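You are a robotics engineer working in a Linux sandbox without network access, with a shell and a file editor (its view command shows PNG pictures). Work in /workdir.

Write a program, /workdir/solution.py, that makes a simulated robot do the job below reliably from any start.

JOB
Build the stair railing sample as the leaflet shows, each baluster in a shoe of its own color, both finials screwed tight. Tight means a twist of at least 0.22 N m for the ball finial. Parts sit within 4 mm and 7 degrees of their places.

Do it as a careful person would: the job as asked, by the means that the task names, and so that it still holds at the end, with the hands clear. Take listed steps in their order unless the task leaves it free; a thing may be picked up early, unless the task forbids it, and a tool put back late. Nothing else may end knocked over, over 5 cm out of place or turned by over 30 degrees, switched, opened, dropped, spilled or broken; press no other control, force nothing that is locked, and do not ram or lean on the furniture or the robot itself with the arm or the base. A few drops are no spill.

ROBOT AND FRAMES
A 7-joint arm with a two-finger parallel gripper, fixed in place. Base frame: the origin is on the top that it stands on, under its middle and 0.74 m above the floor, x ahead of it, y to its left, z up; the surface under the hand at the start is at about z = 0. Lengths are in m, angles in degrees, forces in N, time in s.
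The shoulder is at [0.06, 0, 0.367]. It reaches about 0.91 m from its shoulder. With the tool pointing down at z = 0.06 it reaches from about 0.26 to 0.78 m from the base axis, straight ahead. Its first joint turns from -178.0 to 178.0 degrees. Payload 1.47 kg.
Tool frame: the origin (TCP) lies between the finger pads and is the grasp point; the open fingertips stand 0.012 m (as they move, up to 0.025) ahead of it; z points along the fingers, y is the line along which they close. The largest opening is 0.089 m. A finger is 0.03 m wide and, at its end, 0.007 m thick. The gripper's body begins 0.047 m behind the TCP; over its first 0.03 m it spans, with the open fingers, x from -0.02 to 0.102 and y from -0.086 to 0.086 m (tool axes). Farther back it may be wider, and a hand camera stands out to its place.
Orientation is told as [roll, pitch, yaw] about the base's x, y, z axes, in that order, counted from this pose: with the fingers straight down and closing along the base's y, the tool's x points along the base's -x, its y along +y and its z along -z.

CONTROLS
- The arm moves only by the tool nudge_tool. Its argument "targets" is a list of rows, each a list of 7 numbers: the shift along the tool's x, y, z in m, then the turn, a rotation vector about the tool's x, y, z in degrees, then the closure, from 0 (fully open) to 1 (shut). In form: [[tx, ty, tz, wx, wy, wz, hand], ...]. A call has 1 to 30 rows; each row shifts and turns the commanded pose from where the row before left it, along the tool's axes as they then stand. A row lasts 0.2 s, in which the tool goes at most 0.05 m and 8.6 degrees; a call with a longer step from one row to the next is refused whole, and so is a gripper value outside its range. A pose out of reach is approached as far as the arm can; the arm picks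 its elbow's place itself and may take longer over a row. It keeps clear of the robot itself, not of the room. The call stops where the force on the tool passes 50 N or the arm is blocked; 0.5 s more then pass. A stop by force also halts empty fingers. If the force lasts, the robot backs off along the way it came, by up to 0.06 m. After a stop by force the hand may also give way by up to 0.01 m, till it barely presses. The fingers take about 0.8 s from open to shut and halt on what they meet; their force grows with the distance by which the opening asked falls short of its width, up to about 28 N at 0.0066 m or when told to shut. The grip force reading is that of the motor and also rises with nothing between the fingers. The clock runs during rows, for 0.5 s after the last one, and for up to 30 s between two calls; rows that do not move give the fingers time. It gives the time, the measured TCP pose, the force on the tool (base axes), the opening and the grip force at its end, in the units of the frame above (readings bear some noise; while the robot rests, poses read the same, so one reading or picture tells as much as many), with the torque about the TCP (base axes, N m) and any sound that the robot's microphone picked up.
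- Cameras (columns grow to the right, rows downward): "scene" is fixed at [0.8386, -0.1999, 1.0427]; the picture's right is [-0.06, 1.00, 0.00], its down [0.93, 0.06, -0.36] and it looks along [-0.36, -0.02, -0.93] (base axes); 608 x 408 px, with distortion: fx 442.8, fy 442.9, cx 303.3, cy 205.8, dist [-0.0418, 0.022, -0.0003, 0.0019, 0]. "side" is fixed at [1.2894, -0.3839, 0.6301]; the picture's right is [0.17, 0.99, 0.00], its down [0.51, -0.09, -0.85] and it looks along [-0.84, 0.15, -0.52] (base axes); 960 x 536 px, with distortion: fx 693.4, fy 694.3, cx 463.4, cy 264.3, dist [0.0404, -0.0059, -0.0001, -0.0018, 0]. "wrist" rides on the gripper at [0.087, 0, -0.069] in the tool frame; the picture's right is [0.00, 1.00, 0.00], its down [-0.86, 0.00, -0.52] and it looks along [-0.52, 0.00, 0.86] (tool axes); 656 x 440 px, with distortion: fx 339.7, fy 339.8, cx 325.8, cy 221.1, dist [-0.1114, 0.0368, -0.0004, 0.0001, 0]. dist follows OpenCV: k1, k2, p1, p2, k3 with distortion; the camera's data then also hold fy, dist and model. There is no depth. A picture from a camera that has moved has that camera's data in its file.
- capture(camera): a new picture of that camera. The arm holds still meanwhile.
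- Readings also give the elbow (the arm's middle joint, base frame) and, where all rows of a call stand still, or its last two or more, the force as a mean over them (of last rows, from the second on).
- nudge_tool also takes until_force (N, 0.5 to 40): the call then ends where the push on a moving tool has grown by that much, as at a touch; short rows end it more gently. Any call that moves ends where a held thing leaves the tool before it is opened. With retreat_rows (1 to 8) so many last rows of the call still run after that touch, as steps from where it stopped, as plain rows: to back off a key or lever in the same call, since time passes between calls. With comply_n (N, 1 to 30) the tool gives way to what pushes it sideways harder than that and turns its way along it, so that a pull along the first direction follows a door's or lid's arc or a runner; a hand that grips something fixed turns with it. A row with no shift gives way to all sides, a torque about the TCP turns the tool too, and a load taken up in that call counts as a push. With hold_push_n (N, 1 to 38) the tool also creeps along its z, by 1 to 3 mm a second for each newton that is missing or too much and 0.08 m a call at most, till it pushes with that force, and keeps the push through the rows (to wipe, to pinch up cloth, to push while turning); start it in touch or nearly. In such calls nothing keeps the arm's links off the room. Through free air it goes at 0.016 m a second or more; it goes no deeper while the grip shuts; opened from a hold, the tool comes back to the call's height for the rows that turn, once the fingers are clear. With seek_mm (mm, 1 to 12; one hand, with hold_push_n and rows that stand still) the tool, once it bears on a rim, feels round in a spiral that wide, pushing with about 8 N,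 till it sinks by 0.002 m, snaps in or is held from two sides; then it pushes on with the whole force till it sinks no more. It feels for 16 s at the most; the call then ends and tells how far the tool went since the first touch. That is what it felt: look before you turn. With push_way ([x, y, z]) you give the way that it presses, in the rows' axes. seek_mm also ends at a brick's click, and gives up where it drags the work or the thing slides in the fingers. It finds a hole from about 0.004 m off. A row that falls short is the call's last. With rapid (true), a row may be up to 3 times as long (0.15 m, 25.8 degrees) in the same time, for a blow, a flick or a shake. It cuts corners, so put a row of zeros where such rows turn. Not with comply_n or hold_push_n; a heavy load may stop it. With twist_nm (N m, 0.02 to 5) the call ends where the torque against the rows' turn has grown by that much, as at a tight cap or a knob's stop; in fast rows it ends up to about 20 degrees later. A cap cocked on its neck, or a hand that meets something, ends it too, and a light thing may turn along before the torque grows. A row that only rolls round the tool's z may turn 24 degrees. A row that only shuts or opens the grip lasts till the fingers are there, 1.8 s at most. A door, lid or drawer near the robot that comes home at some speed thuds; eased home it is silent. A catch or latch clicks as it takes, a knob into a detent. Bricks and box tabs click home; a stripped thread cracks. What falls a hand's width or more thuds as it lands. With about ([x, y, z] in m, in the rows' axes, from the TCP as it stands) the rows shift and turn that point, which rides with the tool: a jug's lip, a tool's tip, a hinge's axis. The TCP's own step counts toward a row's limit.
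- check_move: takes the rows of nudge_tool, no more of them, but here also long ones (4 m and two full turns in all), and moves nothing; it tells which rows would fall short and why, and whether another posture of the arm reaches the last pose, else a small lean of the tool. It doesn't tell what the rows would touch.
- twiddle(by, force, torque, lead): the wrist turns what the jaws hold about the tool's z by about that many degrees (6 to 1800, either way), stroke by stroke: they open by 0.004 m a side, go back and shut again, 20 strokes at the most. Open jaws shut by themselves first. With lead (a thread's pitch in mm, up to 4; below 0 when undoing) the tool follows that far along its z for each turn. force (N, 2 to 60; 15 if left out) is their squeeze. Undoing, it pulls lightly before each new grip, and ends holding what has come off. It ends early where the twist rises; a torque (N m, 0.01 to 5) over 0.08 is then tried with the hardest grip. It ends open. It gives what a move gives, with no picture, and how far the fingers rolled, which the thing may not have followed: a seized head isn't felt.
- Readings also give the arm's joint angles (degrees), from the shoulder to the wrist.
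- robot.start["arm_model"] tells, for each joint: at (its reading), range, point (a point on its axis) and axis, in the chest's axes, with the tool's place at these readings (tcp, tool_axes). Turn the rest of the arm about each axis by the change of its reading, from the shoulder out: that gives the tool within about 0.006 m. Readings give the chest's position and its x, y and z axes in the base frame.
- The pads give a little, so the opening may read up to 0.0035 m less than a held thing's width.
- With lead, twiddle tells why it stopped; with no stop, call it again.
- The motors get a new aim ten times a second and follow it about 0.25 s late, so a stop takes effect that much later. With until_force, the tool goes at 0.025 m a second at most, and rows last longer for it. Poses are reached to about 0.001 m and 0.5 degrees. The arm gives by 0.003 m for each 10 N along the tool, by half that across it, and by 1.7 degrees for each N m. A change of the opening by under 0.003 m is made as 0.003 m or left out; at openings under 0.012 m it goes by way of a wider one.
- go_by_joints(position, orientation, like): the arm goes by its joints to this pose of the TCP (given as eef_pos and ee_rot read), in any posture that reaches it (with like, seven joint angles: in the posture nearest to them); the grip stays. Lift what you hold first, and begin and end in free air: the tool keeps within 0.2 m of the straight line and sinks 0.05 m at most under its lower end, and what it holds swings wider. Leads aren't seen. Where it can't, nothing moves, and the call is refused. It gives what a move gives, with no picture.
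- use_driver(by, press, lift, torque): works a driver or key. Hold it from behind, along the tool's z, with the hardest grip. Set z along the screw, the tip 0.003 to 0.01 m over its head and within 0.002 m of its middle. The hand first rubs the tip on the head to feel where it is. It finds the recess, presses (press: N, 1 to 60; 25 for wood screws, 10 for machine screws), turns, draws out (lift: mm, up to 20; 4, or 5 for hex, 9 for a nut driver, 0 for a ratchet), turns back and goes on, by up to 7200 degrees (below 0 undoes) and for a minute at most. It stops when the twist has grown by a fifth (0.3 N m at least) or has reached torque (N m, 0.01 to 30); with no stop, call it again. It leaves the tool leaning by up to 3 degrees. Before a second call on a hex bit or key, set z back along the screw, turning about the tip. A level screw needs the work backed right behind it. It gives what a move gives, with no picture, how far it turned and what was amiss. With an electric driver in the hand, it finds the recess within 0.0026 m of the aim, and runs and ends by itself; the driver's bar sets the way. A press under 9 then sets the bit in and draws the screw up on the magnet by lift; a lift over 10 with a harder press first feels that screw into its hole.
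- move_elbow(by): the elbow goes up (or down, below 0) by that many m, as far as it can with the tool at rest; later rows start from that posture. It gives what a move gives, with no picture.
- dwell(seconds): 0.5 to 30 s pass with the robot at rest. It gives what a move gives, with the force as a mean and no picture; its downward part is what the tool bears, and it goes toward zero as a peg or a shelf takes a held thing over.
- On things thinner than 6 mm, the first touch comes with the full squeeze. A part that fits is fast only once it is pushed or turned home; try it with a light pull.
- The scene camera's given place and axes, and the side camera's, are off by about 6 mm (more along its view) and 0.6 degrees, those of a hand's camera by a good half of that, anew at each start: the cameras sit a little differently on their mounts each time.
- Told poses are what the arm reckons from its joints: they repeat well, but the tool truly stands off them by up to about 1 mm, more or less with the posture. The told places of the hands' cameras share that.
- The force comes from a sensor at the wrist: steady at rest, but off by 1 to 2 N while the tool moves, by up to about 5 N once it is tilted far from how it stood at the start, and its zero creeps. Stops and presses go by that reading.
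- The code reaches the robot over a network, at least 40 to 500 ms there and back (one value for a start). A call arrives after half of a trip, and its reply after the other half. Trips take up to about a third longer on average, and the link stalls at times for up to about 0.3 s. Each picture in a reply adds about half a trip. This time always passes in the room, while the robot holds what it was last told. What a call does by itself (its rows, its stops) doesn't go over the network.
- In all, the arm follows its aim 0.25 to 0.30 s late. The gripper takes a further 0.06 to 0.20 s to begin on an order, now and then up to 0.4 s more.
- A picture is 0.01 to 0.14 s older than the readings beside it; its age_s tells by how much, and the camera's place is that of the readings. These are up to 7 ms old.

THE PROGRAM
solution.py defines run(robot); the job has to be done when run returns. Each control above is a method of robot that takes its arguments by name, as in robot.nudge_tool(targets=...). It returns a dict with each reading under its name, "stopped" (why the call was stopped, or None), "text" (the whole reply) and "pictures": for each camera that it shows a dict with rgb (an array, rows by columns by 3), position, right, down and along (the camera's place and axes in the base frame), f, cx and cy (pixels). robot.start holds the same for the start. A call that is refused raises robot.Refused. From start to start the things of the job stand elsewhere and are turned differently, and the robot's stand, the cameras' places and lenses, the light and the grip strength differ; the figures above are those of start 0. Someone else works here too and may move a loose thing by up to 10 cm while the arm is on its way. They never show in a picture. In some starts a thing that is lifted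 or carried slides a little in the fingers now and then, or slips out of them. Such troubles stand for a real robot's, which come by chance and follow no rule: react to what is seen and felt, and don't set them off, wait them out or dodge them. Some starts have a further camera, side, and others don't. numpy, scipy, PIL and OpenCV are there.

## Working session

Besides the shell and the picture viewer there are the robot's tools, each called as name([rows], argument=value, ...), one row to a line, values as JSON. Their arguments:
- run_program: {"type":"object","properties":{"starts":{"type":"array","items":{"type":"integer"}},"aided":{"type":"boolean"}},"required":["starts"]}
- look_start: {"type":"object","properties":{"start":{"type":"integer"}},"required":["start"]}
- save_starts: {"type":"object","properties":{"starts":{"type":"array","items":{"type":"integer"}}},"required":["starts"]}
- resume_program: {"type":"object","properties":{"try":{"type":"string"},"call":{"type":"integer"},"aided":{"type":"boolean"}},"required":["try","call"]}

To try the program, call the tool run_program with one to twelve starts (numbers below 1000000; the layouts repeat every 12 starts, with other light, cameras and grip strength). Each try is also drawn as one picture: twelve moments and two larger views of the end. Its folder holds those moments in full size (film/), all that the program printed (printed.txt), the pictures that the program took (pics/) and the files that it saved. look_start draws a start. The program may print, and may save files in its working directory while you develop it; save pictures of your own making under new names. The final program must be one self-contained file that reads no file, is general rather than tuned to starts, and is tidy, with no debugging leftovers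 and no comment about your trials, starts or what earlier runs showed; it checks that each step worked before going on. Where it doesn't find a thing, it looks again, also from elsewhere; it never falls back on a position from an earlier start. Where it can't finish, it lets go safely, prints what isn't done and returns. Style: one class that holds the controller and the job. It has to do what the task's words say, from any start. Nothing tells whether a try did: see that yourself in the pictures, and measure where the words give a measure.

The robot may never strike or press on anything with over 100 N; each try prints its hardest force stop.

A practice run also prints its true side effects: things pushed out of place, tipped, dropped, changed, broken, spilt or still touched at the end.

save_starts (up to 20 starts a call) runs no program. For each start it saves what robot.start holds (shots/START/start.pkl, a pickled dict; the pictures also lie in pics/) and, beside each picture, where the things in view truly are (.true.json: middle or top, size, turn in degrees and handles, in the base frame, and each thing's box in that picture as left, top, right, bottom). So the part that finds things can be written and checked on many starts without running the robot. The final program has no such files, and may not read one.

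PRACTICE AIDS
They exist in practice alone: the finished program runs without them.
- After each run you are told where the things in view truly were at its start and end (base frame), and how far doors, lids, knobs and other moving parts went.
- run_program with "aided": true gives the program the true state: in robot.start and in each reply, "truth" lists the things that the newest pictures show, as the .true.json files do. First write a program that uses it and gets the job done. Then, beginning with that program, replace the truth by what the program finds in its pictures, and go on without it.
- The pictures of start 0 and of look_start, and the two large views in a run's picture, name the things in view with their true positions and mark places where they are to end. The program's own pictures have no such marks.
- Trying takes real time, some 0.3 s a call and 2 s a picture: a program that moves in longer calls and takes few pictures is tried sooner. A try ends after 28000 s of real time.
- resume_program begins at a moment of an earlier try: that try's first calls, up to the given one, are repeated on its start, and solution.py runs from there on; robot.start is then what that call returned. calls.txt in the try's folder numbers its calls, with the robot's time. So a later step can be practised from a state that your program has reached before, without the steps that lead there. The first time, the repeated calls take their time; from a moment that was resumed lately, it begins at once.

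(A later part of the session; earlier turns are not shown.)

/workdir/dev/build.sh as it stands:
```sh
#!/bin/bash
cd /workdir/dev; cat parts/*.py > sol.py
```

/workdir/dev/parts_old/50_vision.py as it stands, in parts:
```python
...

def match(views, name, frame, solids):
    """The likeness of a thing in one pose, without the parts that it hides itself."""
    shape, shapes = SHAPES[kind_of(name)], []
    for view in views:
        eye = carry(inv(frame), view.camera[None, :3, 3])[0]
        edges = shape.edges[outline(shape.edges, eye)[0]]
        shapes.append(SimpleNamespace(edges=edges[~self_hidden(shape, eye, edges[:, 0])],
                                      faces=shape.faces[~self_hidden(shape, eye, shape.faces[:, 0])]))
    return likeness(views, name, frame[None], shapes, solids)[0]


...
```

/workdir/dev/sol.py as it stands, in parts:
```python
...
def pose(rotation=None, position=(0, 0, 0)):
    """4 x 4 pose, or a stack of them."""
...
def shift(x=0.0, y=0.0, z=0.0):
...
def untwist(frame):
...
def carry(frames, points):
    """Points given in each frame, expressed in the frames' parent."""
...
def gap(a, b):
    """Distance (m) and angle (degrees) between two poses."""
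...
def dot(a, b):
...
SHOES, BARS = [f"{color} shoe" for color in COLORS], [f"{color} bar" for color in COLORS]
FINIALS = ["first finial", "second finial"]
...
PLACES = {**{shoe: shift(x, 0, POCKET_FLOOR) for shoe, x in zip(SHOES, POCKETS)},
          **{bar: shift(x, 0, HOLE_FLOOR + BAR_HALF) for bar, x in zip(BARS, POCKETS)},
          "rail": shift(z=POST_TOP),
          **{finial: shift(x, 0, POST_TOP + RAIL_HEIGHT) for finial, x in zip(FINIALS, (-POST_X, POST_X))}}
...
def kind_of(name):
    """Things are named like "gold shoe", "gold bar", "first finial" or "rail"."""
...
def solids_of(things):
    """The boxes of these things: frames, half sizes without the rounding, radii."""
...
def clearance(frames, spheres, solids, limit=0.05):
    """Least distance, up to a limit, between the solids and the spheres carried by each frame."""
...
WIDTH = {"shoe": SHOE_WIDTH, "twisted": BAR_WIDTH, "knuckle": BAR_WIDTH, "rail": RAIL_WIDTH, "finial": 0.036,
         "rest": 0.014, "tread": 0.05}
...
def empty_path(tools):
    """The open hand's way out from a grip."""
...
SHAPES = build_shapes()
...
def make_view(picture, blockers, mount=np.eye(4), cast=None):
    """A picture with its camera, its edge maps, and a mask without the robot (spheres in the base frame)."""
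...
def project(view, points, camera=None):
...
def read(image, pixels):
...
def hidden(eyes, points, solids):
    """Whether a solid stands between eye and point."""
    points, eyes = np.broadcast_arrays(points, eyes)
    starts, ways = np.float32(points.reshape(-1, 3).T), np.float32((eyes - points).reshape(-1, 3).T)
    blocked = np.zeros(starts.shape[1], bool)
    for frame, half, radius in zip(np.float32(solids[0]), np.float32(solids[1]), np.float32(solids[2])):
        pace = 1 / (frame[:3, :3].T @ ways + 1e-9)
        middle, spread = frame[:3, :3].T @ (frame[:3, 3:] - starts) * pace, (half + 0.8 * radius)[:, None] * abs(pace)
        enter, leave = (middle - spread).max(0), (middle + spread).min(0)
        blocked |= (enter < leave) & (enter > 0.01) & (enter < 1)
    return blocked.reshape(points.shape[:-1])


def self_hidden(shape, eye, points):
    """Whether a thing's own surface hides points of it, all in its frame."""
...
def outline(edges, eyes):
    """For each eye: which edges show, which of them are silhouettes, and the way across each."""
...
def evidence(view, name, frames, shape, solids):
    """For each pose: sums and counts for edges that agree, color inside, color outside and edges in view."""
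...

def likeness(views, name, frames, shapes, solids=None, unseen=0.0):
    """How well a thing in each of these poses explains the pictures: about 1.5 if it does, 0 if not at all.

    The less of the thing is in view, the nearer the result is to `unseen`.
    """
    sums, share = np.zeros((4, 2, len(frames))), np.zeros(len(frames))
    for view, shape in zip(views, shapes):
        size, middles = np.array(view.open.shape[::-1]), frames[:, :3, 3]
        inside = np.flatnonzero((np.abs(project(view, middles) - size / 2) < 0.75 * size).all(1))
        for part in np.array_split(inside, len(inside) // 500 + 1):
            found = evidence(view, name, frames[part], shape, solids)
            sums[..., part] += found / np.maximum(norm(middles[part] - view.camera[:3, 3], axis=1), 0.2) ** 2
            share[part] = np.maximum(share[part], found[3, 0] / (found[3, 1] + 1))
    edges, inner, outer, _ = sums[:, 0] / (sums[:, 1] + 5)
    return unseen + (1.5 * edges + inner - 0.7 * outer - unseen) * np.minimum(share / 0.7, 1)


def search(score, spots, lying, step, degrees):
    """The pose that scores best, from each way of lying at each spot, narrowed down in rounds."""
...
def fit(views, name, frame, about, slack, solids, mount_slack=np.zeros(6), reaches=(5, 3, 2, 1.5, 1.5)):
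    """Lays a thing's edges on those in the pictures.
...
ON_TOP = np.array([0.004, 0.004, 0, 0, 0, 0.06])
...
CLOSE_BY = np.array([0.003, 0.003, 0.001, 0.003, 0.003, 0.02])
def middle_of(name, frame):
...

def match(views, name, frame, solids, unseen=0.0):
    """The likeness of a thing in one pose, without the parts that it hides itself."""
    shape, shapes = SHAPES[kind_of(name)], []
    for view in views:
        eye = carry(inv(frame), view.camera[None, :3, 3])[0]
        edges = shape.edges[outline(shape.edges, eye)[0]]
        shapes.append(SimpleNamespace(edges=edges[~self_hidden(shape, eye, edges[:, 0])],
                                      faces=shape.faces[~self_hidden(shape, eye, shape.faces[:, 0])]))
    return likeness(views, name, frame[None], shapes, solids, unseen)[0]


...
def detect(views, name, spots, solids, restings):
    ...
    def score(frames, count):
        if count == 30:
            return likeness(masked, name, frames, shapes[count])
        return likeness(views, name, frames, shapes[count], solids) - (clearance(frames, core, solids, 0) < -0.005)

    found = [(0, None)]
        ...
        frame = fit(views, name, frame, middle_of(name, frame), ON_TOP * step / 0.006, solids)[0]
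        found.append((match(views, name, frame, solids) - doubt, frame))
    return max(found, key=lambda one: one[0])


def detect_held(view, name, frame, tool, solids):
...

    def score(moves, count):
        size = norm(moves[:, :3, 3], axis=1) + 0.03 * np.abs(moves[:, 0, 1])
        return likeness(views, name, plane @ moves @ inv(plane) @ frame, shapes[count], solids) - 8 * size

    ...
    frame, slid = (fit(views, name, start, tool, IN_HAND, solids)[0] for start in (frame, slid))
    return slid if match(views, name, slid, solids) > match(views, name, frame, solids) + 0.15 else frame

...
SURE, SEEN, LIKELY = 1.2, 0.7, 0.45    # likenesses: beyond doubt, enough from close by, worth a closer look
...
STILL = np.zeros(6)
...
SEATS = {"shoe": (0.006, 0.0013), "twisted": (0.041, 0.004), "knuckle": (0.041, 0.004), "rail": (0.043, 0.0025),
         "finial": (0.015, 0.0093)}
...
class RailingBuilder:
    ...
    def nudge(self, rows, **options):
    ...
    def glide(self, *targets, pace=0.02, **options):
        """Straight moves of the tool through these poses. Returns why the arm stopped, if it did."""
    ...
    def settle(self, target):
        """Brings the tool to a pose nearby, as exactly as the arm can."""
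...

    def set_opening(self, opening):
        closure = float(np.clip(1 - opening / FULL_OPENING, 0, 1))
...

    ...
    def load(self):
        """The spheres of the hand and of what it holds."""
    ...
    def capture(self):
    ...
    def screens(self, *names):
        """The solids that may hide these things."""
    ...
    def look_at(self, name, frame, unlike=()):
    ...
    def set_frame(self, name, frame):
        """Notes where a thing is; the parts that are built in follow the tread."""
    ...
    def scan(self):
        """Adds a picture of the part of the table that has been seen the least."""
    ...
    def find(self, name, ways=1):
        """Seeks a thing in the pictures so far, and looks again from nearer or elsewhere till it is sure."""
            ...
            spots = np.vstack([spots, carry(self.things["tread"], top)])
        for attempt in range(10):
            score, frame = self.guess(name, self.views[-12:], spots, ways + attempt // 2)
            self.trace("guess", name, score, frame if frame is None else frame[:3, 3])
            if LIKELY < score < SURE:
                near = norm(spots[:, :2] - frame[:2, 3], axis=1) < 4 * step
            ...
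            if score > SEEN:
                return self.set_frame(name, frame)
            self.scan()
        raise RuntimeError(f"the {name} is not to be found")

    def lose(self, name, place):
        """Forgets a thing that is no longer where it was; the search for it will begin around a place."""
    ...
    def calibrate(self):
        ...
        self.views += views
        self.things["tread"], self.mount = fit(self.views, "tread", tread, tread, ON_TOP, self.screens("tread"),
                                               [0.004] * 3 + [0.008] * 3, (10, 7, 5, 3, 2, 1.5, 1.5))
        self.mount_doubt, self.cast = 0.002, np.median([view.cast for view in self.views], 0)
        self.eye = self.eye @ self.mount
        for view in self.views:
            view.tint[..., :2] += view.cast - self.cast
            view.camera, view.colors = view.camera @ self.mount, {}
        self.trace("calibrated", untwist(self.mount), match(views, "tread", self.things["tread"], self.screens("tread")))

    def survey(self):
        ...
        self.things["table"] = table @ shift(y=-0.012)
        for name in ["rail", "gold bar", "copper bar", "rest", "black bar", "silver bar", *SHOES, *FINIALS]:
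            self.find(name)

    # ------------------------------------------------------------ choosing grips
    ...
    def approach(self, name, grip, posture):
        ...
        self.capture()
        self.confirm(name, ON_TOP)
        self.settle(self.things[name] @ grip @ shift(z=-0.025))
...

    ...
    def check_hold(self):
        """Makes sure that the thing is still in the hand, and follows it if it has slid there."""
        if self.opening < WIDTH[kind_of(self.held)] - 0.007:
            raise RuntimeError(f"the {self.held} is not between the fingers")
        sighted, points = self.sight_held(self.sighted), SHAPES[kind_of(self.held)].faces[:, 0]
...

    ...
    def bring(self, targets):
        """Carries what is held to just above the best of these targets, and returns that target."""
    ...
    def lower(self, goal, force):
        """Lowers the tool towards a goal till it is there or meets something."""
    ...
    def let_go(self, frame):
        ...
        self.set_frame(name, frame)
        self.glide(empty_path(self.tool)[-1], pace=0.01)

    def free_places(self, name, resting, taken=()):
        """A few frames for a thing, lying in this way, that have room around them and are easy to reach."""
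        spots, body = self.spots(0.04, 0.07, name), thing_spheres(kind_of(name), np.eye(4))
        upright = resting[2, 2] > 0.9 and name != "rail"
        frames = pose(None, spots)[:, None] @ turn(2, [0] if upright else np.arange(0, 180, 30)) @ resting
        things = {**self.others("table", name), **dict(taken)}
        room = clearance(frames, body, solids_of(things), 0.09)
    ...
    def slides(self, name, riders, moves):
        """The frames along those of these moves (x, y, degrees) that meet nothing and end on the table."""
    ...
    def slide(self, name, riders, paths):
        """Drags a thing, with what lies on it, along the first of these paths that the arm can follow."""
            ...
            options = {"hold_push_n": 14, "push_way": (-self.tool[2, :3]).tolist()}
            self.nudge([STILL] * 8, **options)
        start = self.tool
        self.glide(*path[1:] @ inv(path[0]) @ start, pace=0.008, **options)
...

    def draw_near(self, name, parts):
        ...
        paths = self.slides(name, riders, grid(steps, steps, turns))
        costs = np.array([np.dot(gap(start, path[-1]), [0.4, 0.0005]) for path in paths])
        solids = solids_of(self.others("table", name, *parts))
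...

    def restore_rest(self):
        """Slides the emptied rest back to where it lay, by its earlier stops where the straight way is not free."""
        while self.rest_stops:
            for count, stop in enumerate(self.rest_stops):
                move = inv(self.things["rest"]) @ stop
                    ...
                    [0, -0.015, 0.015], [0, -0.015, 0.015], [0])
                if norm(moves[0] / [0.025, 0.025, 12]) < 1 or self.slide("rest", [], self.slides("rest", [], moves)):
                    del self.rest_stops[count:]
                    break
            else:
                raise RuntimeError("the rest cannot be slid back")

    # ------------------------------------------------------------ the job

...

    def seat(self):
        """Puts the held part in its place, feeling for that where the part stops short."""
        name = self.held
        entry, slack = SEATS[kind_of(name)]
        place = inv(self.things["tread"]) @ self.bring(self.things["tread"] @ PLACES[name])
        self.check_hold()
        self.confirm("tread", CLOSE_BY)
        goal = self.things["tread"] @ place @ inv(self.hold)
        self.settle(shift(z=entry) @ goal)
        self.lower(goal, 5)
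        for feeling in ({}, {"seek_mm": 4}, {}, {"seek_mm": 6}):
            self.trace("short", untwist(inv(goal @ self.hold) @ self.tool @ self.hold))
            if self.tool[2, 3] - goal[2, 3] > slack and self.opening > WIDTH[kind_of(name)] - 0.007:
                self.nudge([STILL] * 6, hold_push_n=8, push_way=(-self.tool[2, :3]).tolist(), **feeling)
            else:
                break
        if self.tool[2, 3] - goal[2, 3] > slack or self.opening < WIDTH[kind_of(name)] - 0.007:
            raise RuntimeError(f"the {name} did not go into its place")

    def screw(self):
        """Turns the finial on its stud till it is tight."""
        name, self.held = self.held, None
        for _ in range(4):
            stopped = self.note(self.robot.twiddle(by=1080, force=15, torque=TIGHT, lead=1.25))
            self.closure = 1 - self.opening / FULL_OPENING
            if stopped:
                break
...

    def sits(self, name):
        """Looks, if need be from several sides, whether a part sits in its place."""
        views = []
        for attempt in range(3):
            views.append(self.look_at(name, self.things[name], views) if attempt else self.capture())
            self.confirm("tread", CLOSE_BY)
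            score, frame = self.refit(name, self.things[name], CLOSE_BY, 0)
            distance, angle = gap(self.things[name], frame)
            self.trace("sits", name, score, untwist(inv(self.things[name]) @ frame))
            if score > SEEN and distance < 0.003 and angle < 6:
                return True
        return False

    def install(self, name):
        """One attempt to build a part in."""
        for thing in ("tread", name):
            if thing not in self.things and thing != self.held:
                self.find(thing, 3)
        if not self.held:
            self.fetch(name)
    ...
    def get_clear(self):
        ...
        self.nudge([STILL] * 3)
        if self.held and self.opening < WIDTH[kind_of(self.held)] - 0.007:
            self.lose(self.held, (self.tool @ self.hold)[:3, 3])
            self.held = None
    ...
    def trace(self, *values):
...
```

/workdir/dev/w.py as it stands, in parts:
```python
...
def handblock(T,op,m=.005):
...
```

```bash
cd /workdir/dev && cat > t7.py <<'EOF'
from w import *
import sys
L=pickle.load(open(f'../runs/{sys.argv[1]}/log.pkl','rb'));T=[l for l in L if 'second finial' in l['things']][0]['things']['tread']
o=[]
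for k,l in enumerate(L):
    if 'second finial' not in l['things'] and k<15: continue
    v=make_view(l['p'],handblock(l['tool'],l['opening'],.002),l['mount'],l['cast']);th={n:F for n,F in l['things'].items() if n not in('tread','table')}
    if l['held']: th[l['held']]=l['tool']@l['hold']
    so=solids_of(th);sh=SHAPES['tread'];eye=carry(inv(T),v.camera[None,:3,3])[0];e=sh.edges[outline(sh.edges,eye)[0]];e=e[~self_hidden(sh,eye,e[:,0])]
    ev=evidence(v,'tread',T[None],SimpleNamespace(edges=e,faces=sh.faces[~self_hidden(sh,eye,sh.faces[:,0])]),so)[...,0];r=ev[:,0]/(ev[:,1]+1e-9)
    if r[3]<.02: continue
    F=fit([v],'tread',T,middle_of('tread',T),[.003,.003,0,0,0,.02],so,reaches=(5,3,2,1.5,1.5))[0]
    o.append((r[3],'%d sh%.2f v%.2f %s'%(k,r[3],1.5*r[0]+r[1]-.7*r[2],(untwist(inv(T)@F)[[0,1,5]]*1e3).round(1))))
print('; '.join(x[1] for x in sorted(o)))
EOF
OMP_NUM_THREADS=1 python3 t7.py 020_start2; OMP_NUM_THREADS=1 python3 show.py 020_start2 68 78 79 80
```

```text
57 sh0.03 v0.23 [-0.  -3.  16.5]; 49 sh0.04 v1.08 [-0.7  1.  -6.8]; 44 sh0.04 v0.88 [-1.6  0.3 -3.1]; 51 sh0.04 v1.00 [-0.8  0.8 -4.5]; 63 sh0.06 v1.11 [1.6 1.2 8.5]; 12 sh0.06 v1.13 [ 0.5 -0.6 -6.4]; 65 sh0.06 v0.97 [ 0.5 -1.4 21.5]; 43 sh0.07 v0.80 [-0.8  0.5 -3.3]; 45 sh0.07 v0.68 [-1.3  0.6 -2.9]; 38 sh0.07 v0.42 [ -0.8  -2.1 -17.1]; 36 sh0.07 v0.54 [-1.6  0.8 -0.2]; 72 sh0.08 v1.24 [0.1 2.5 0.8]; 18 sh0.09 v0.65 [-1.9 -1.1  2.4]; 25 sh0.09 v1.01 [0.4 2.3 0. ]; 58 sh0.10 v1.28 [-0.6 -2.5  6.1]; 56 sh0.10 v1.26 [ -1.2  -6.  -15.2]; 24 sh0.10 v0.97 [0.  1.8 1.5]; 77 sh0.10 v1.24 [1.1 0.4 1.3]; 26 sh0.10 v1.02 [0.  1.5 2.7]; 20 sh0.11 v0.60 [-1.4 -2.1 10. ]; 70 sh0.15 v0.70 [-0.6 -0.3 14.7]; 76 sh0.16 v1.20 [0.4 0.2 1.4]; 69 sh0.18 v0.64 [0.2 0.  1.5]; 34 sh0.21 v1.54 [ 0.6 -0.7  3.5]; 62 sh0.21 v0.92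 [-0.7 -0.2  3.2]; 55 sh0.23 v1.15 [-0.8 -0.3  0.1]; 33 sh0.23 v1.76 [ 0.2 -0.1 -0.6]; 60 sh0.24 v1.58 [ 0.3  0.4 -1. ]; 71 sh0.25 v0.85 [ 0.1 -0.9 -4.3]; 68 sh0.26 v1.28 [-5.9  0.1 -0.3]; 35 sh0.27 v1.63 [ 0.9 -0.1  0.9]; 79 sh0.28 v1.18 [-0.6 -1.6 -0.2]; 16 sh0.28 v1.58 [-0.6  0.1  3.2]; 78 sh0.29 v1.33 [ 1.9 -0.2  0. ]; 14 sh0.29 v1.12 [ 1.2 -1.2 -4.1]; 17 sh0.32 v1.67 [-0.4  0.2  0.4]; 15 sh0.32 v1.78 [-0.3 -0.   0.4]; 40 sh0.35 v1.60 [-0.1  0.3  1.3]; 28 sh0.36 v1.27 [-0.2 -0.6  1.1]; 53 sh0.39 v1.66 [ 0.5  0.2 -0.6]; 22 sh0.41 v1.24 [-0.1  0.4 -0.9]; 47 sh0.41 v1.72 [ 0.5  0.2 -0.2]; 59 sh0.47 v1.53 [ 0.2  0.7 -2.9]; 29 sh0.49 v1.26 [-0.2 -0.4 -2.8]; 23 sh0.54 v1.27 [-0.1  0.6 -2.6]; 39 sh0.55 v1.53 [0.1 0.1 2.1]; 27 sh0.55 v1.34 [-0.  -0.3 -1.4]; 61 sh0.55 v1.47 [ 0.3  0.6 -3.9]; 41 sh0.59 v1.38 [-0.1  0.8  1.8]; 21 sh0.60 v1.23 [-0.3  1.  -2.3]; 52 sh0.62 v1.61 [0.4 0.5 1.2]; 46 sh0.63 v1.57 [0.5 0.2 1.8]; 54 sh0.63 v1.58 [ 0.4  0.7 -1.1]; 48 sh0.66 v1.55 [ 0.4  0.4 -0.3]Traceback (most recent call last):
  File "/workdir/dev/show.py", line 6, in <module>
    k,*c=a.split(':');l=L[int(k)];v=make_view(l['p'],handblock(l['tool'],l['opening'],.002),l['mount'],l['cast'])
                        ~^^^^^^^^
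IndexError: list index out of range
```

View /workdir/out/a.png

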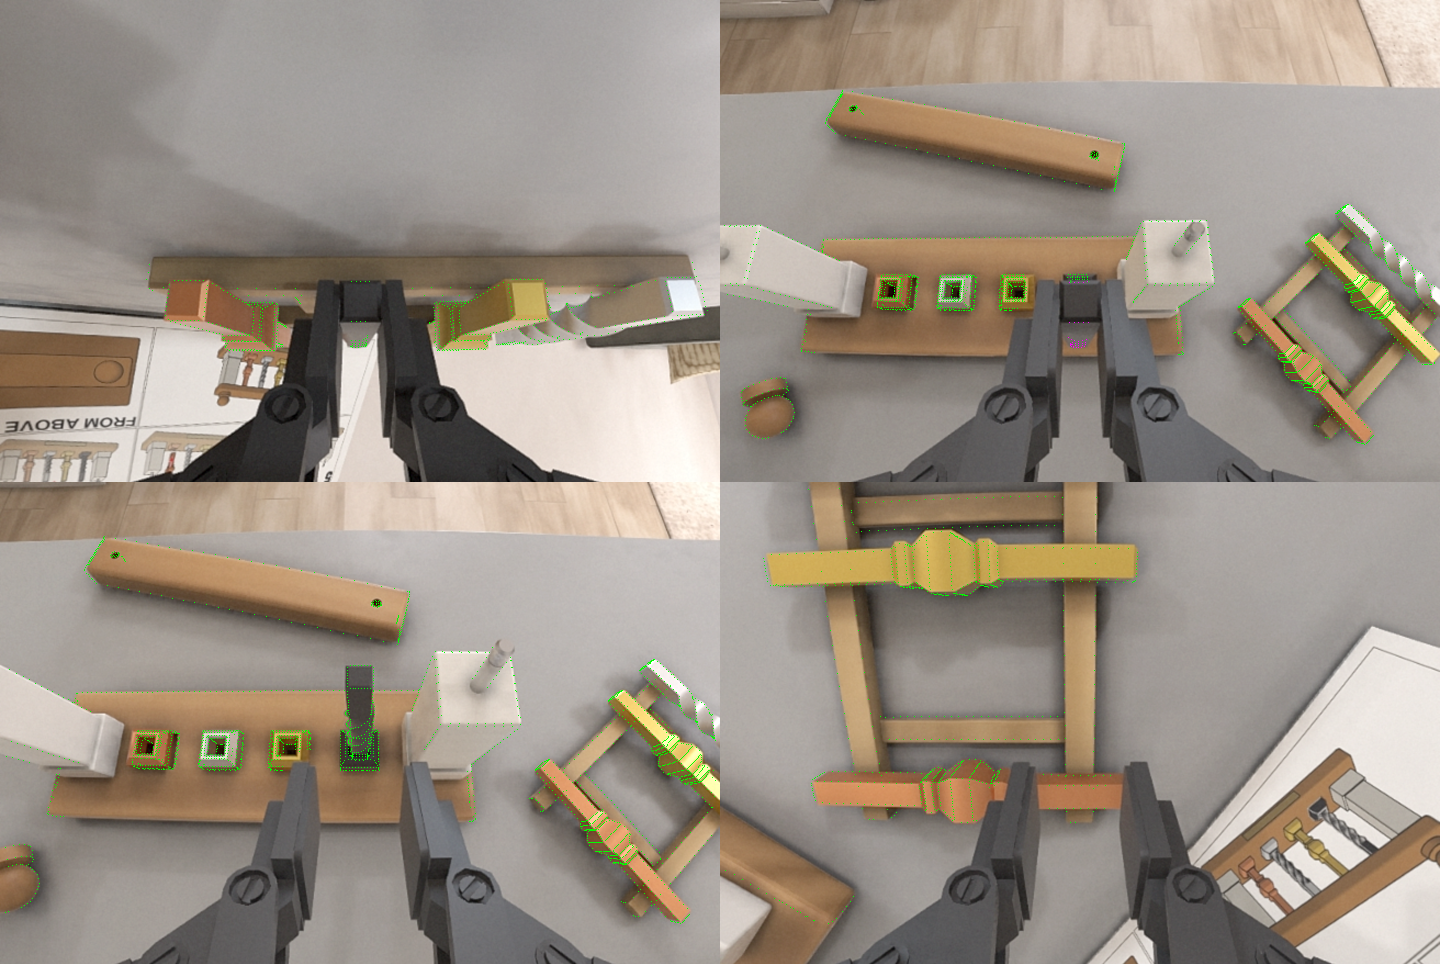

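```bash
cd /workdir/dev && OMP_NUM_THREADS=1 python3 show.py 020_start2 63 67 77 78
```

```text
(no output)
```

View /workdir/out/a.png

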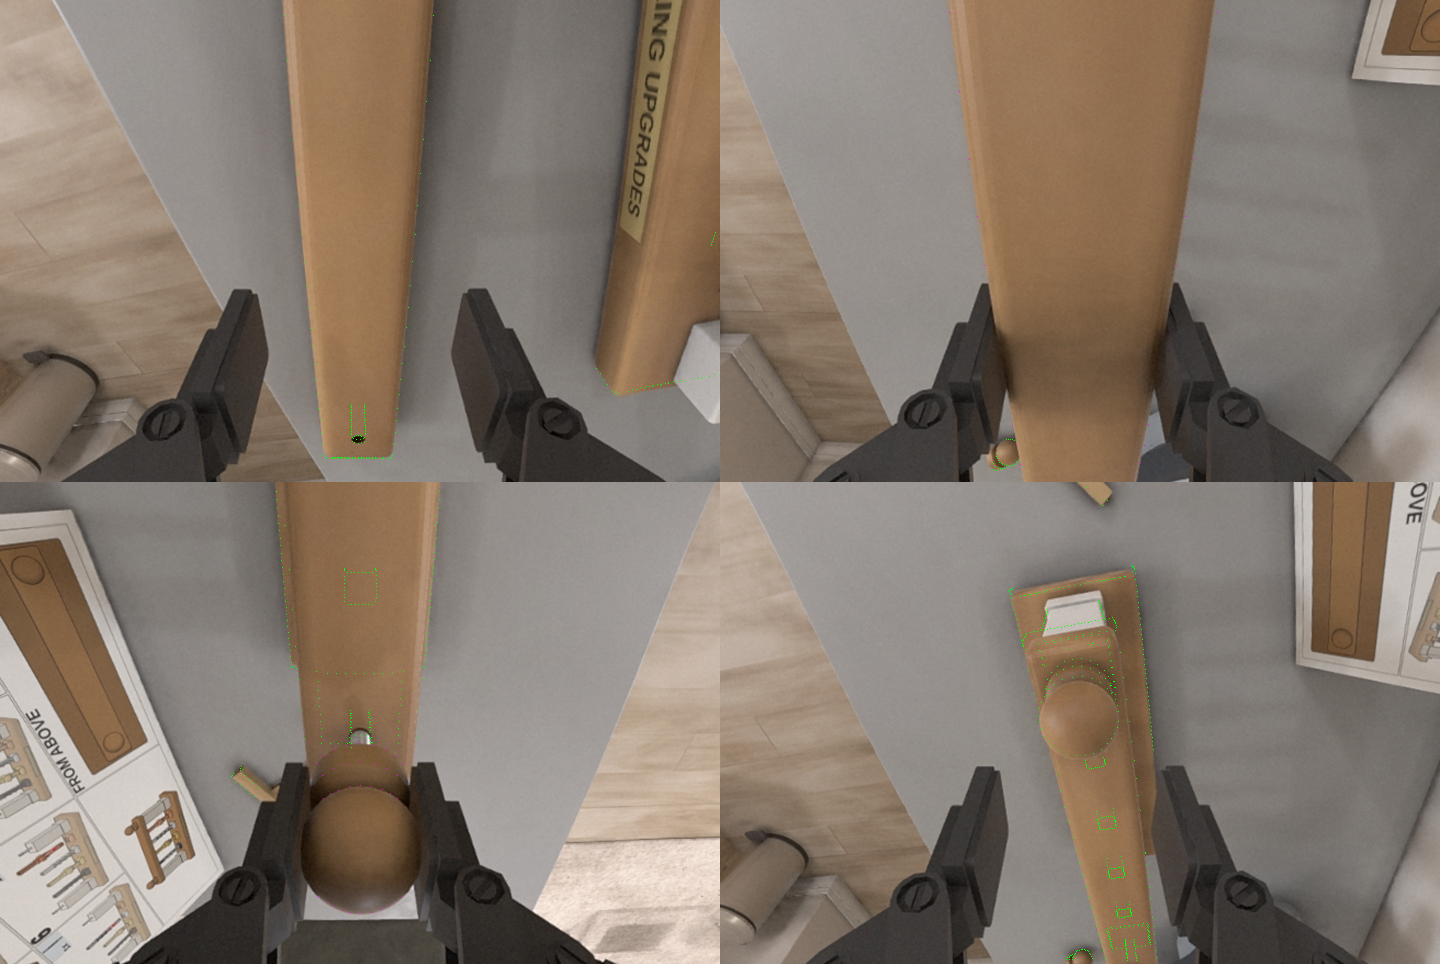

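```bash
cd /workdir/dev && cat > ed.py <<'EOF'
import glob
def sub(old,new,count=1):
    hits=[p for p in glob.glob('/workdir/dev/parts/*.py') if old in open(p).read()]
    assert len(hits)==1,(len(hits),old[:70])
    s=open(hits[0]).read();assert count==0 or s.count(old)==count,(s.count(old),old[:70]);open(hits[0],'w').write(s.replace(old,new))
def swap(name,new,indent='    '):
    """replace a whole def"""
    import re
    hits=[p for p in glob.glob('/workdir/dev/parts/*.py') if '\n'+indent+'def '+name+'(' in open(p).read()]
    assert len(hits)==1,(hits,name)
    s=open(hits[0]).read();i=s.index('\n'+indent+'def '+name+'(')+1
    m=re.search(r'\n+(?= {0,%d}[^ \n])'%len(indent),s[i:]);j=i+m.start() if m else len(s.rstrip('\n'))
    open(hits[0],'w').write(s[:i]+new.strip('\n')+s[j:] if new else s[:i].rstrip('\n')+s[j:])
EOF
python3 - <<'EOF'
from ed import *
sub("blocked |= (enter < leave) & (enter > 0.01) & (enter < 1)","blocked |= (enter < leave) & (leave > 0.015) & (enter < 1)")
swap('likeness','''
def agreement(views, name, frames, shapes, solids):
    """For each pose of a thing: how well it explains the pictures (about 1.5 if it does), and its share in view."""
    sums, share = np.zeros((4, 2, len(frames))), np.zeros(len(frames))
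    for view, shape in zip(views, shapes):
        size, middles = np.array(view.open.shape[::-1]), frames[:, :3, 3]
        inside = np.flatnonzero((np.abs(project(view, middles) - size / 2) < size * (0.75 if len(frames) > 1 else 9)).all(1))
        for part in np.array_split(inside, len(inside) // 500 + 1):
            found = evidence(view, name, frames[part], shape, solids)
            sums[..., part] += found / np.maximum(norm(middles[part] - view.camera[:3, 3], axis=1), 0.2) ** 2
            share[part] = np.maximum(share[part], found[3, 0] / (found[3, 1] + 1))
    edges, inner, outer, _ = sums[:, 0] / (sums[:, 1] + 5)
    return 1.5 * edges + inner - 0.7 * outer, share


def likeness(agreed, share):
    """An agreement counts in full only for a thing that is mostly in view."""
    return agreed * np.minimum(share / 0.7, 1)
''','')
sub('def match(views, name, frame, solids, unseen=0.0):\n    """The likeness of a thing in one pose,','def match(views, name, frame, solids):\n    """The agreement and share in view of a thing in one pose,')
sub("return likeness(views, name, frame[None], shapes, solids, unseen)[0]","return np.ravel(agreement(views, name, frame[None], shapes, solids))")
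sub("return likeness(masked, name, frames, shapes[count])","return likeness(*agreement(masked, name, frames, shapes[count], None))")
sub("        return likeness(views, name, frames, shapes[count], solids) - (clearance(frames, core, solids, 0) < -0.005)",
"        overlapping = clearance(frames, core, solids, 0) < -0.005\n        return likeness(*agreement(views, name, frames, shapes[count], solids)) - overlapping")
sub("found.append((match(views, name, frame, solids) - doubt, frame))","found.append((likeness(*match(views, name, frame, solids)) - doubt, frame))")
sub("return likeness(views, name, plane @ moves @ inv(plane) @ frame, shapes[count], solids) - 8 * size","return agreement(views, name, plane @ moves @ inv(plane) @ frame, shapes[count], solids)[0] - 8 * size")
sub("match(views, name, slid, solids) > match(views, name, frame, solids) + 0.15","match(views, name, slid, solids)[0] > match(views, name, frame, solids)[0] + 0.15")
swap('refit','''
    def refit(self, name, frame, slack):
        """Fits a thing to the latest picture. Returns its agreement, its share in view and its pose."""
        solids = self.screens(name)
        frame = fit([self.view], name, frame, middle_of(name, frame), slack, solids, reaches=(7, 4, 3, 2, 1.5, 1.5))[0]
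        return *match([self.view], name, frame, solids), frame
''')
swap('confirm','''
    def confirm(self, name):
        """Follows a thing in the latest picture, and tells if that shows enough of it. Raises if it has gone."""
        before = self.things[name]
        score, share, frame = self.refit(name, before, ON_TOP)
        self.trace("seen", name, score, share, untwist(inv(before) @ frame))
        if share < (0.33 if name == "tread" else 0.2):
            return False
        distance, angle = gap(before, frame)
        if score < SEEN or distance > 0.008 or angle > 10:
            self.lose(name, before[:3, 3])
            raise RuntimeError(f"the {name} is not where it was")
        self.set_frame(name, frame)
        return True
''')
sub("self.confirm(name, ON_TOP)","self.confirm(name)")
swap('seat','''
    def seat(self):
        """Puts the held part in its place, feeling for that where the part stops short."""
        name = self.held
        entry, slack = SEATS[kind_of(name)]
        place = inv(self.things["tread"]) @ self.bring(self.things["tread"] @ PLACES[name])
        self.check_hold()
        self.confirm("tread")
        goal = self.things["tread"] @ place @ inv(self.hold)
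        self.settle(shift(z=entry) @ goal)
        self.lower(goal, 5)
        before, seeks = np.inf, [6, 4]
        while not self.slipped():
            short = self.tool[2, 3] - goal[2, 3]
            self.trace("short", untwist(inv(goal @ self.hold) @ self.tool @ self.hold))
            if short < slack:
                return
            if short < before - 0.001:
                self.press(8, 6)
            elif seeks:
                self.press(8, 2, seek_mm=seeks.pop())
            else:
                break
            before = short
        raise RuntimeError(f"the {name} did not go into its place")
''')
sub('''    def set_opening(''','''    def press(self, force, rows, **options):
        """Lets the tool creep downwards till it pushes with this force."""
        self.nudge([STILL] * rows, hold_push_n=force, push_way=(-self.tool[2, :3]).tolist(), **options)

    def slipped(self):
        return self.held and self.opening < WIDTH[kind_of(self.held)] - 0.007

    def set_opening(''')
sub("        if self.opening < WIDTH[kind_of(self.held)] - 0.007:\n","        if self.slipped():\n")
sub("        if self.held and self.opening < WIDTH[kind_of(self.held)] - 0.007:\n","        if self.slipped():\n")
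sub("            self.nudge([STILL] * 8, **options)\n","            self.press(14, 8)\n")
swap('sits','''
    def sits(self, name):
        """Looks, if need be from several sides, whether a part sits in its place."""
        views, sitting = [], False
        for attempt in range(4):
            target = "tread" if sitting else name
            views.append(self.look_at(target, self.things[target], views) if attempt else self.capture())
            tracked = self.confirm("tread")
            score, share, frame = self.refit(name, self.things[name], CLOSE_BY)
            distance, angle = gap(self.things[name], frame)
            self.trace("sits", name, score, share, untwist(inv(self.things[name]) @ frame))
            sitting = sitting or score > SEEN and share > 0.3 and distance < 0.0035 and angle < 6
            if sitting and (tracked or name in SHOES):
                break
        return sitting
''')
sub('''        for attempt in range(10):
            score, frame''','''        for attempt in range(10):
            if attempt or not self.views:
                self.scan()
            score, frame''')
sub('''                return self.set_frame(name, frame)
            self.scan()
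''','''                return self.set_frame(name, frame)
''')
sub('''        for name in ["rail", "gold bar", "copper bar", "rest", "black bar", "silver bar", *SHOES, *FINIALS]:
            self.find(name)
''','''        self.find_missing(1)

    def find_missing(self, ways):
        """Finds the things whose places are not known, the plainest ones first."""
        for name in ["tread", "rail", "gold bar", "copper bar", "rest", "black bar", "silver bar", *SHOES, *FINIALS]:
            if name not in self.things and name != self.held:
                self.find(name, ways)
''')
sub('''        for thing in ("tread", name):
            if thing not in self.things and thing != self.held:
                self.find(thing, 3)
''','''        self.find_missing(3)
''')
sub('''        self.glide(empty_path(self.tool)[-1], pace=0.01)
        return True
''','''        self.glide(empty_path(self.tool)[-1], pace=0.01)
        view, place = self.look_at(name, self.things[name]), self.things[name][:3, 3]
        for part in [name, *riders]:
            self.lose(part, place)
        self.views.append(view)
        self.find_missing(1)
        return True
''')
sub('''        self.things["tread"], self.mount = fit(self.views, "tread", tread, tread, ON_TOP, self.screens("tread"),
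                                               [0.004] * 3 + [0.008] * 3, (10, 7, 5, 3, 2, 1.5, 1.5))
        self.mount_doubt, self.cast = 0.002, np.median([view.cast for view in self.views], 0)
        self.eye = self.eye @ self.mount
''','''        self.things["tread"], change = fit(self.views, "tread", tread, tread, ON_TOP, self.screens("tread"),
                                           [0.004] * 3 + [0.008] * 3, (10, 7, 5, 3, 2, 1.5, 1.5))
        self.mount, self.eye, self.mount_doubt = self.mount @ change, self.eye @ change, 0.002
        self.cast = np.median([view.cast for view in self.views], 0)
''')
sub("view.camera, view.colors = view.camera @ self.mount, {}","view.camera, view.colors = view.camera @ change, {}")
sub('''self.things["tread"], self.screens("tread")))''','''self.things["tread"], self.screens("tread"))[0])''')
sub('''        while self.rest_stops:
''','''        self.find_missing(1)
        while self.rest_stops:
''')
sub("                if norm(moves[0] / [0.025, 0.025, 12]) < 1 or self.slide(\"rest\", [], self.slides(\"rest\", [], moves)):\n                    del self.rest_stops[count:]\n                    break\n",
"                if norm(moves[0] / [0.025, 0.025, 12]) < 1:\n                    del self.rest_stops[count:]\n                    break\n                if self.slide(\"rest\", [], self.slides(\"rest\", [], moves)):\n                    break\n")
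sub("        while self.rest_stops:\n","        for _ in range(12):\n            if not self.rest_stops:\n                return\n")
sub('''            else:
                raise RuntimeError("the rest cannot be slid back")''','''            else:
                break
        raise RuntimeError("the rest cannot be slid back")''')
sub("costs = np.array([np.dot(gap(start, path[-1]), [0.4, 0.0005])","costs = np.array([np.dot(gap(start, path[-1]), [0.4, 0.0007])")
EOF
sh build.sh; python3 -c "import sol"; cat > lg.sh <<'EOF'
#!/bin/bash
# lg.sh RUN  -> compact trouble summary
for d in /workdir/runs/$1*; do echo "== $(basename $d) $(grep -E '^END' $d/log.txt) $(tail -1 $d/printed.txt | cut -c1-150)"; grep -E "^TROUB" $d/log.txt | sed 's/TROUBLE RuntimeError//' | tr '\n' ' '; echo; done
EOF
chmod +x lg.sh
```

```text
(no output)
```

run_program(starts=[0,1,3,4,5,7], aided=true)

```text
start 0: the program ran to its end; ended at 210 s after 81 calls; force stops 0; side effects: shoe is still touched; picture: runs/021_start0/film.png
truly, at the start (base frame, m): black baluster shoe middle [0.394, 0.029, 0.01], turned -143.0 degrees; black twisted baluster middle [0.573, -0.509, 0.018], turned 144.0 degrees; gold baluster shoe middle [0.244, -0.059, 0.01], turned 163.0 degrees; gold knuckle baluster middle [0.615, -0.54, 0.018], turned 144.0 degrees; silver baluster shoe middle [0.315, 0.054, 0.01], turned -40.0 degrees; silver twisted baluster middle [0.658, -0.57, 0.018], turned 144.0 degrees; copper baluster shoe middle [0.381, -0.059, 0.01], turned -144.0 degrees; copper knuckle baluster middle [0.531, -0.479, 0.018], turned 144.0 degrees; oak handrail middle [0.572, -0.232, 0.014], turned -52.0 degrees; ball finial middle [0.403, -0.16, 0.018], turned 27.0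 degrees; ball finial middle [0.14, -0.349, 0.018], turned -165.0 degrees; stair tread middle [0.356, -0.272, 0.098], turned 131.0 degrees
truly, at the end (base frame, m): black baluster shoe middle [0.417, -0.344, 0.149], turned 40.0 degrees; black twisted baluster middle [0.573, -0.509, 0.018], turned 144.0 degrees; gold baluster shoe middle [0.244, -0.059, 0.01], turned 163.0 degrees; gold knuckle baluster middle [0.615, -0.54, 0.018], turned 144.0 degrees; silver baluster shoe middle [0.315, 0.054, 0.01], turned -40.0 degrees; silver twisted baluster middle [0.658, -0.57, 0.018], turned 144.0 degrees; copper baluster shoe middle [0.381, -0.059, 0.01], turned -144.0 degrees; copper knuckle baluster middle [0.531, -0.479, 0.018], turned 144.0 degrees; oak handrail middle [0.572, -0.232, 0.014], turned -52.0 degrees; ball finial middle [0.403, -0.16, 0.018], turned 27.0 degrees; ball finial middle [0.14, -0.349, 0.018], turned -165.0 degrees; stair tread middle [0.356, -0.272, 0.098], turned 131.0 degrees; baluster rest middle [0.594, -0.524, 0.006], turned 144.0 degrees; railing leaflet middle [0.34, -0.64, 0.133], turned 133.0 degrees
Trouble: the arm fell short.
Trouble: the black shoe cannot be put there as it is held.
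Trouble: the black shoe cannot be put there as it is held.
Trouble: the black shoe cannot be put there as it is held.
Trouble: the black shoe cannot be put there as it is held.
Trouble: the black shoe cannot be put there as it is held.
Trouble: the black shoe cannot be put there as it is held.
Trouble: the black shoe cannot be put there as it is held.
Stopped: a step went wrong again and again. Not done: black shoe, gold shoe, silver shoe, copper shoe, black bar, gold bar, silver bar, copper bar, rail, first finial, second finial

start 1: the program ran to its end; ended at 215 s after 86 calls; force stops 0; side effects: shoe is still touched; picture: runs/021_start1/film.png
truly, at the start (base frame, m): black baluster shoe middle [0.529, -0.011, 0.01], turned -3.0 degrees; black twisted baluster middle [0.627, -0.449, 0.018], turned 151.0 degrees; gold baluster shoe middle [0.504, 0.044, 0.01], turned 110.0 degrees; gold knuckle baluster middle [0.672, -0.474, 0.018], turned 151.0 degrees; silver baluster shoe middle [0.198, 0.044, 0.01], turned 21.0 degrees; silver twisted baluster middle [0.718, -0.499, 0.018], turned 151.0 degrees; copper baluster shoe middle [0.649, -0.094, 0.01], turned -56.0 degrees; copper knuckle baluster middle [0.581, -0.424, 0.018], turned 151.0 degrees; oak handrail middle [0.544, -0.138, 0.014], turned 128.0 degrees; ball finial middle [0.379, 0.129, 0.018], turned 135.0 degrees; ball finial middle [0.295, -0.311, 0.018], turned -61.0 degrees; stair tread middle [0.453, -0.217, 0.098], turned 133.0 degrees
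truly, at the end (base frame, m): black baluster shoe middle [0.519, -0.286, 0.153], turned -47.0 degrees; black twisted baluster middle [0.627, -0.449, 0.018], turned 151.0 degrees; gold baluster shoe middle [0.504, 0.044, 0.01], turned 110.0 degrees; gold knuckle baluster middle [0.672, -0.474, 0.018], turned 151.0 degrees; silver baluster shoe middle [0.198, 0.044, 0.01], turned 21.0 degrees; silver twisted baluster middle [0.718, -0.499, 0.018], turned 151.0 degrees; copper baluster shoe middle [0.649, -0.094, 0.01], turned -56.0 degrees; copper knuckle baluster middle [0.581, -0.424, 0.018], turned 151.0 degrees; oak handrail middle [0.544, -0.138, 0.014], turned 128.0 degrees; ball finial middle [0.379, 0.129, 0.018], turned 135.0 degrees; ball finial middle [0.295, -0.311, 0.018], turned -61.0 degrees; stair tread middle [0.453, -0.217, 0.098], turned 133.0 degrees; baluster rest middle [0.649, -0.461, 0.006], turned 151.0 degrees; railing leaflet middle [0.492, -0.655, 0.133], turned 130.0 degrees
Trouble: the arm was stopped.
Trouble: the black shoe cannot be put there as it is held.
Trouble: the black shoe cannot be put there as it is held.
Trouble: the black shoe cannot be put there as it is held.
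Trouble: the black shoe cannot be put there as it is held.
Trouble: the black shoe cannot be put there as it is held.
Trouble: the black shoe cannot be put there as it is held.
Trouble: the black shoe cannot be put there as it is held.
Stopped: a step went wrong again and again. Not done: black shoe, gold shoe, silver shoe, copper shoe, black bar, gold bar, silver bar, copper bar, rail, first finial, second finial

start 3: the program ran to its end; ended at 619 s after 291 calls; force stops 0; side effects: none; picture: runs/021_start3/film.png
truly, at the start (base frame, m): black baluster shoe middle [0.427, 0.128, 0.01], turned 135.0 degrees; black twisted baluster middle [0.701, -0.384, 0.018], turned 113.0 degrees; gold baluster shoe middle [0.331, 0.199, 0.01], turned 160.0 degrees; gold knuckle baluster middle [0.721, -0.432, 0.018], turned 113.0 degrees; silver baluster shoe middle [0.554, -0.025, 0.01], turned -143.0 degrees; silver twisted baluster middle [0.741, -0.48, 0.018], turned 113.0 degrees; copper baluster shoe middle [0.471, 0.044, 0.01], turned -18.0 degrees; copper knuckle baluster middle [0.681, -0.336, 0.018], turned 113.0 degrees; oak handrail middle [0.548, -0.113, 0.014], turned 138.0 degrees; ball finial middle [0.254, -0.166, 0.018], turned 19.0 degrees; ball finial middle [0.223, 0.084, 0.018], turned 95.0 degrees
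truly, at the end (base frame, m): black baluster shoe middle [0.53, -0.252, 0.037], turned -133.0 degrees; black twisted baluster middle [0.472, -0.285, 0.036], turned 149.0 degrees; gold baluster shoe middle [0.488, -0.214, 0.037], turned 47.0 degrees; gold knuckle baluster middle [0.67, -0.42, 0.018], turned 53.0 degrees; silver baluster shoe middle [0.448, -0.176, 0.037], turned -133.0 degrees; silver twisted baluster middle [0.639, -0.462, 0.018], turned 53.0 degrees; copper baluster shoe middle [0.407, -0.138, 0.037], turned -43.0 degrees; copper knuckle baluster middle [0.732, -0.337, 0.018], turned 53.0 degrees; oak handrail middle [0.548, -0.113, 0.014], turned 138.0 degrees; ball finial middle [0.254, -0.166, 0.018], turned 19.0 degrees; ball finial middle [0.223, 0.084, 0.018], turned 95.0 degrees; stair tread middle [0.468, -0.195, 0.098], turned 137.0 degrees; baluster rest middle [0.685, -0.399, 0.006], turned 53.0 degrees; railing leaflet middle [0.493, -0.567, 0.133], turned 130.0 degrees
Trouble: there is no grip on the black bar.
Trouble: there is no grip on the black bar.
Trouble: there is no grip on the black bar.
Trouble: there is no grip on the black bar.
Trouble: the black bar does not show in its place.
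Trouble: there is no grip on the black bar.
Trouble: there is no grip on the black bar.
Trouble: there is no grip on the black bar.
Stopped: a step went wrong again and again. Not done: black bar, gold bar, silver bar, copper bar, rail, first finial, second finial

start 4: the program ran to its end; ended at 535 s after 282 calls; force stops 0; side effects: none; picture: runs/021_start4/film.png
truly, at the start (base frame, m): black baluster shoe middle [0.204, 0.076, 0.01], turned -95.0 degrees; black twisted baluster middle [0.595, -0.511, 0.018], turned 104.0 degrees; gold baluster shoe middle [0.231, -0.068, 0.01], turned -166.0 degrees; gold knuckle baluster middle [0.607, -0.561, 0.018], turned 104.0 degrees; silver baluster shoe middle [0.372, -0.017, 0.01], turned 97.0 degrees; silver twisted baluster middle [0.62, -0.612, 0.018], turned 104.0 degrees; copper baluster shoe middle [0.364, 0.128, 0.01], turned -5.0 degrees; copper knuckle baluster middle [0.583, -0.46, 0.018], turned 104.0 degrees; oak handrail middle [0.581, -0.206, 0.014], turned 127.0 degrees; ball finial middle [0.248, -0.279, 0.018], turned 114.0 degrees; ball finial middle [0.187, -0.336, 0.018], turned 24.0 degrees; stair tread middle [0.4, -0.227, 0.098], turned 130.0 degrees; railing leaflet middle [0.355, -0.623, 0.133], turned 135.0 degrees; baluster rest middle [0.601, -0.536, 0.006], turned 104.0 degrees
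truly, at the end (base frame, m): black baluster shoe middle [0.455, -0.292, 0.037], turned 40.0 degrees; black twisted baluster middle [0.503, -0.258, 0.038], turned 139.0 degrees; gold baluster shoe middle [0.418, -0.249, 0.037], turned 130.0 degrees; gold knuckle baluster middle [0.588, -0.537, 0.018], turned 75.0 degrees; silver baluster shoe middle [0.383, -0.205, 0.037], turned 129.0 degrees; silver twisted baluster middle [0.575, -0.587, 0.018], turned 75.0 degrees; copper baluster shoe middle [0.346, -0.162, 0.037], turned 40.0 degrees; copper knuckle baluster middle [0.615, -0.437, 0.018], turned 75.0 degrees; oak handrail middle [0.583, -0.205, 0.014], turned 126.0 degrees; ball finial middle [0.248, -0.279, 0.018], turned 114.0 degrees; ball finial middle [0.187, -0.336, 0.018], turned 24.0 degrees; stair tread middle [0.4, -0.227, 0.098], turned 130.0 degrees; baluster rest middle [0.594, -0.512, 0.006], turned 75.0 degrees; railing leaflet middle [0.355, -0.623, 0.133], turned 135.0 degrees
Trouble: the fingers did not close on the rest.
Trouble: the black bar does not show in its place.
Trouble: there is no grip on the black bar.
Trouble: there is no grip on the black bar.
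Trouble: there is no grip on the black bar.
Trouble: there is no grip on the black bar.
Trouble: there is no grip on the black bar.
Trouble: there is no grip on the black bar.
Stopped: a step went wrong again and again. Not done: black bar, gold bar, silver bar, copper bar, rail, first finial, second finial

start 5: the program ran to its end; ended at 296 s after 78 calls; force stops 0; side effects: none; picture: runs/021_start5/film.png
truly, at the start (base frame, m): black baluster shoe middle [0.335, 0.115, 0.01], turned -101.0 degrees; black twisted baluster middle [0.584, -0.488, 0.018], turned 157.0 degrees; gold baluster shoe middle [0.162, -0.306, 0.01], turned 10.0 degrees; gold knuckle baluster middle [0.632, -0.508, 0.018], turned 157.0 degrees; silver baluster shoe middle [0.325, 0.043, 0.01], turned 8.0 degrees; silver twisted baluster middle [0.68, -0.528, 0.018], turned 157.0 degrees; copper baluster shoe middle [0.217, -0.215, 0.01], turned 141.0 degrees; copper knuckle baluster middle [0.536, -0.468, 0.018], turned 157.0 degrees; oak handrail middle [0.482, -0.121, 0.014], turned 148.0 degrees; ball finial middle [0.206, -0.014, 0.018], turned 45.0 degrees; ball finial middle [0.249, 0.135, 0.018], turned -13.0 degrees; stair tread middle [0.401, -0.255, 0.098], turned 136.0 degrees; baluster rest middle [0.608, -0.498, 0.006], turned 157.0 degrees; railing leaflet middle [0.338, -0.586, 0.133], turned 128.0 degrees
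truly, at the end (base frame, m): black baluster shoe middle [0.46, -0.314, 0.037], turned 46.0 degrees; black twisted baluster middle [0.584, -0.488, 0.018], turned 157.0 degrees; gold baluster shoe middle [0.162, -0.306, 0.01], turned 10.0 degrees; gold knuckle baluster middle [0.632, -0.508, 0.018], turned 157.0 degrees; silver baluster shoe middle [0.325, 0.043, 0.01], turned 8.0 degrees; silver twisted baluster middle [0.68, -0.528, 0.018], turned 157.0 degrees; copper baluster shoe middle [0.217, -0.215, 0.01], turned 141.0 degrees; copper knuckle baluster middle [0.536, -0.468, 0.018], turned 157.0 degrees; oak handrail middle [0.482, -0.121, 0.014], turned 148.0 degrees; ball finial middle [0.206, -0.014, 0.018], turned 45.0 degrees; ball finial middle [0.249, 0.135, 0.018], turned -13.0 degrees; stair tread middle [0.401, -0.255, 0.098], turned 136.0 degrees; baluster rest middle [0.608, -0.498, 0.006], turned 157.0 degrees; railing leaflet middle [0.338, -0.586, 0.133], turned 128.0 degrees
Trouble: there is no clear way.
Trouble: there is no clear way.
Trouble: there is no clear way.
Trouble: there is no clear way.
Trouble: there is no clear way.
Trouble: there is no clear way.
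Trouble: there is no clear way.
Trouble: there is no clear way.
Stopped: a step went wrong again and again. Not done: gold shoe, silver shoe, copper shoe, black bar, gold bar, silver bar, copper bar, rail, first finial, second finial

start 7: the program ran to its end; ended at 220 s after 92 calls; force stops 0; side effects: shoe is still touched; picture: runs/021_start7/film.png
truly, at the start (base frame, m): black baluster shoe middle [0.24, 0.14, 0.01], turned 10.0 degrees; black twisted baluster middle [0.617, -0.476, 0.018], turned 156.0 degrees; gold baluster shoe middle [0.307, -0.035, 0.01], turned 158.0 degrees; gold knuckle baluster middle [0.664, -0.497, 0.018], turned 156.0 degrees; silver baluster shoe middle [0.406, 0.013, 0.01], turned -26.0 degrees; silver twisted baluster middle [0.712, -0.519, 0.018], turned 156.0 degrees; copper baluster shoe middle [0.175, -0.073, 0.01], turned -97.0 degrees; copper knuckle baluster middle [0.569, -0.455, 0.018], turned 156.0 degrees; oak handrail middle [0.566, -0.198, 0.014], turned -43.0 degrees; ball finial middle [0.286, 0.047, 0.018], turned 169.0 degrees; ball finial middle [0.116, -0.215, 0.018], turned 89.0 degrees
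truly, at the end (base frame, m): black baluster shoe middle [0.46, -0.328, 0.144], turned 135.0 degrees; black twisted baluster middle [0.617, -0.476, 0.018], turned 156.0 degrees; gold baluster shoe middle [0.307, -0.035, 0.01], turned 158.0 degrees; gold knuckle baluster middle [0.664, -0.497, 0.018], turned 156.0 degrees; silver baluster shoe middle [0.406, 0.013, 0.01], turned -26.0 degrees; silver twisted baluster middle [0.712, -0.519, 0.018], turned 156.0 degrees; copper baluster shoe middle [0.175, -0.073, 0.01], turned -97.0 degrees; copper knuckle baluster middle [0.569, -0.455, 0.018], turned 156.0 degrees; oak handrail middle [0.566, -0.198, 0.014], turned -43.0 degrees; ball finial middle [0.286, 0.047, 0.018], turned 169.0 degrees; ball finial middle [0.116, -0.215, 0.018], turned 89.0 degrees; stair tread middle [0.393, -0.258, 0.098], turned 135.0 degrees; baluster rest middle [0.64, -0.487, 0.006], turned 156.0 degrees; railing leaflet middle [0.353, -0.623, 0.133], turned 135.0 degrees
Trouble: the arm fell short.
Trouble: the black shoe cannot be put there as it is held.
Trouble: the black shoe cannot be put there as it is held.
Trouble: the black shoe cannot be put there as it is held.
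Trouble: the black shoe cannot be put there as it is held.
Trouble: the black shoe cannot be put there as it is held.
Trouble: the black shoe cannot be put there as it is held.
Trouble: the black shoe cannot be put there as it is held.
Stopped: a step went wrong again and again. Not done: black shoe, gold shoe, silver shoe, copper shoe, black bar, gold bar, silver bar, copper bar, rail, first finial, second finial
```

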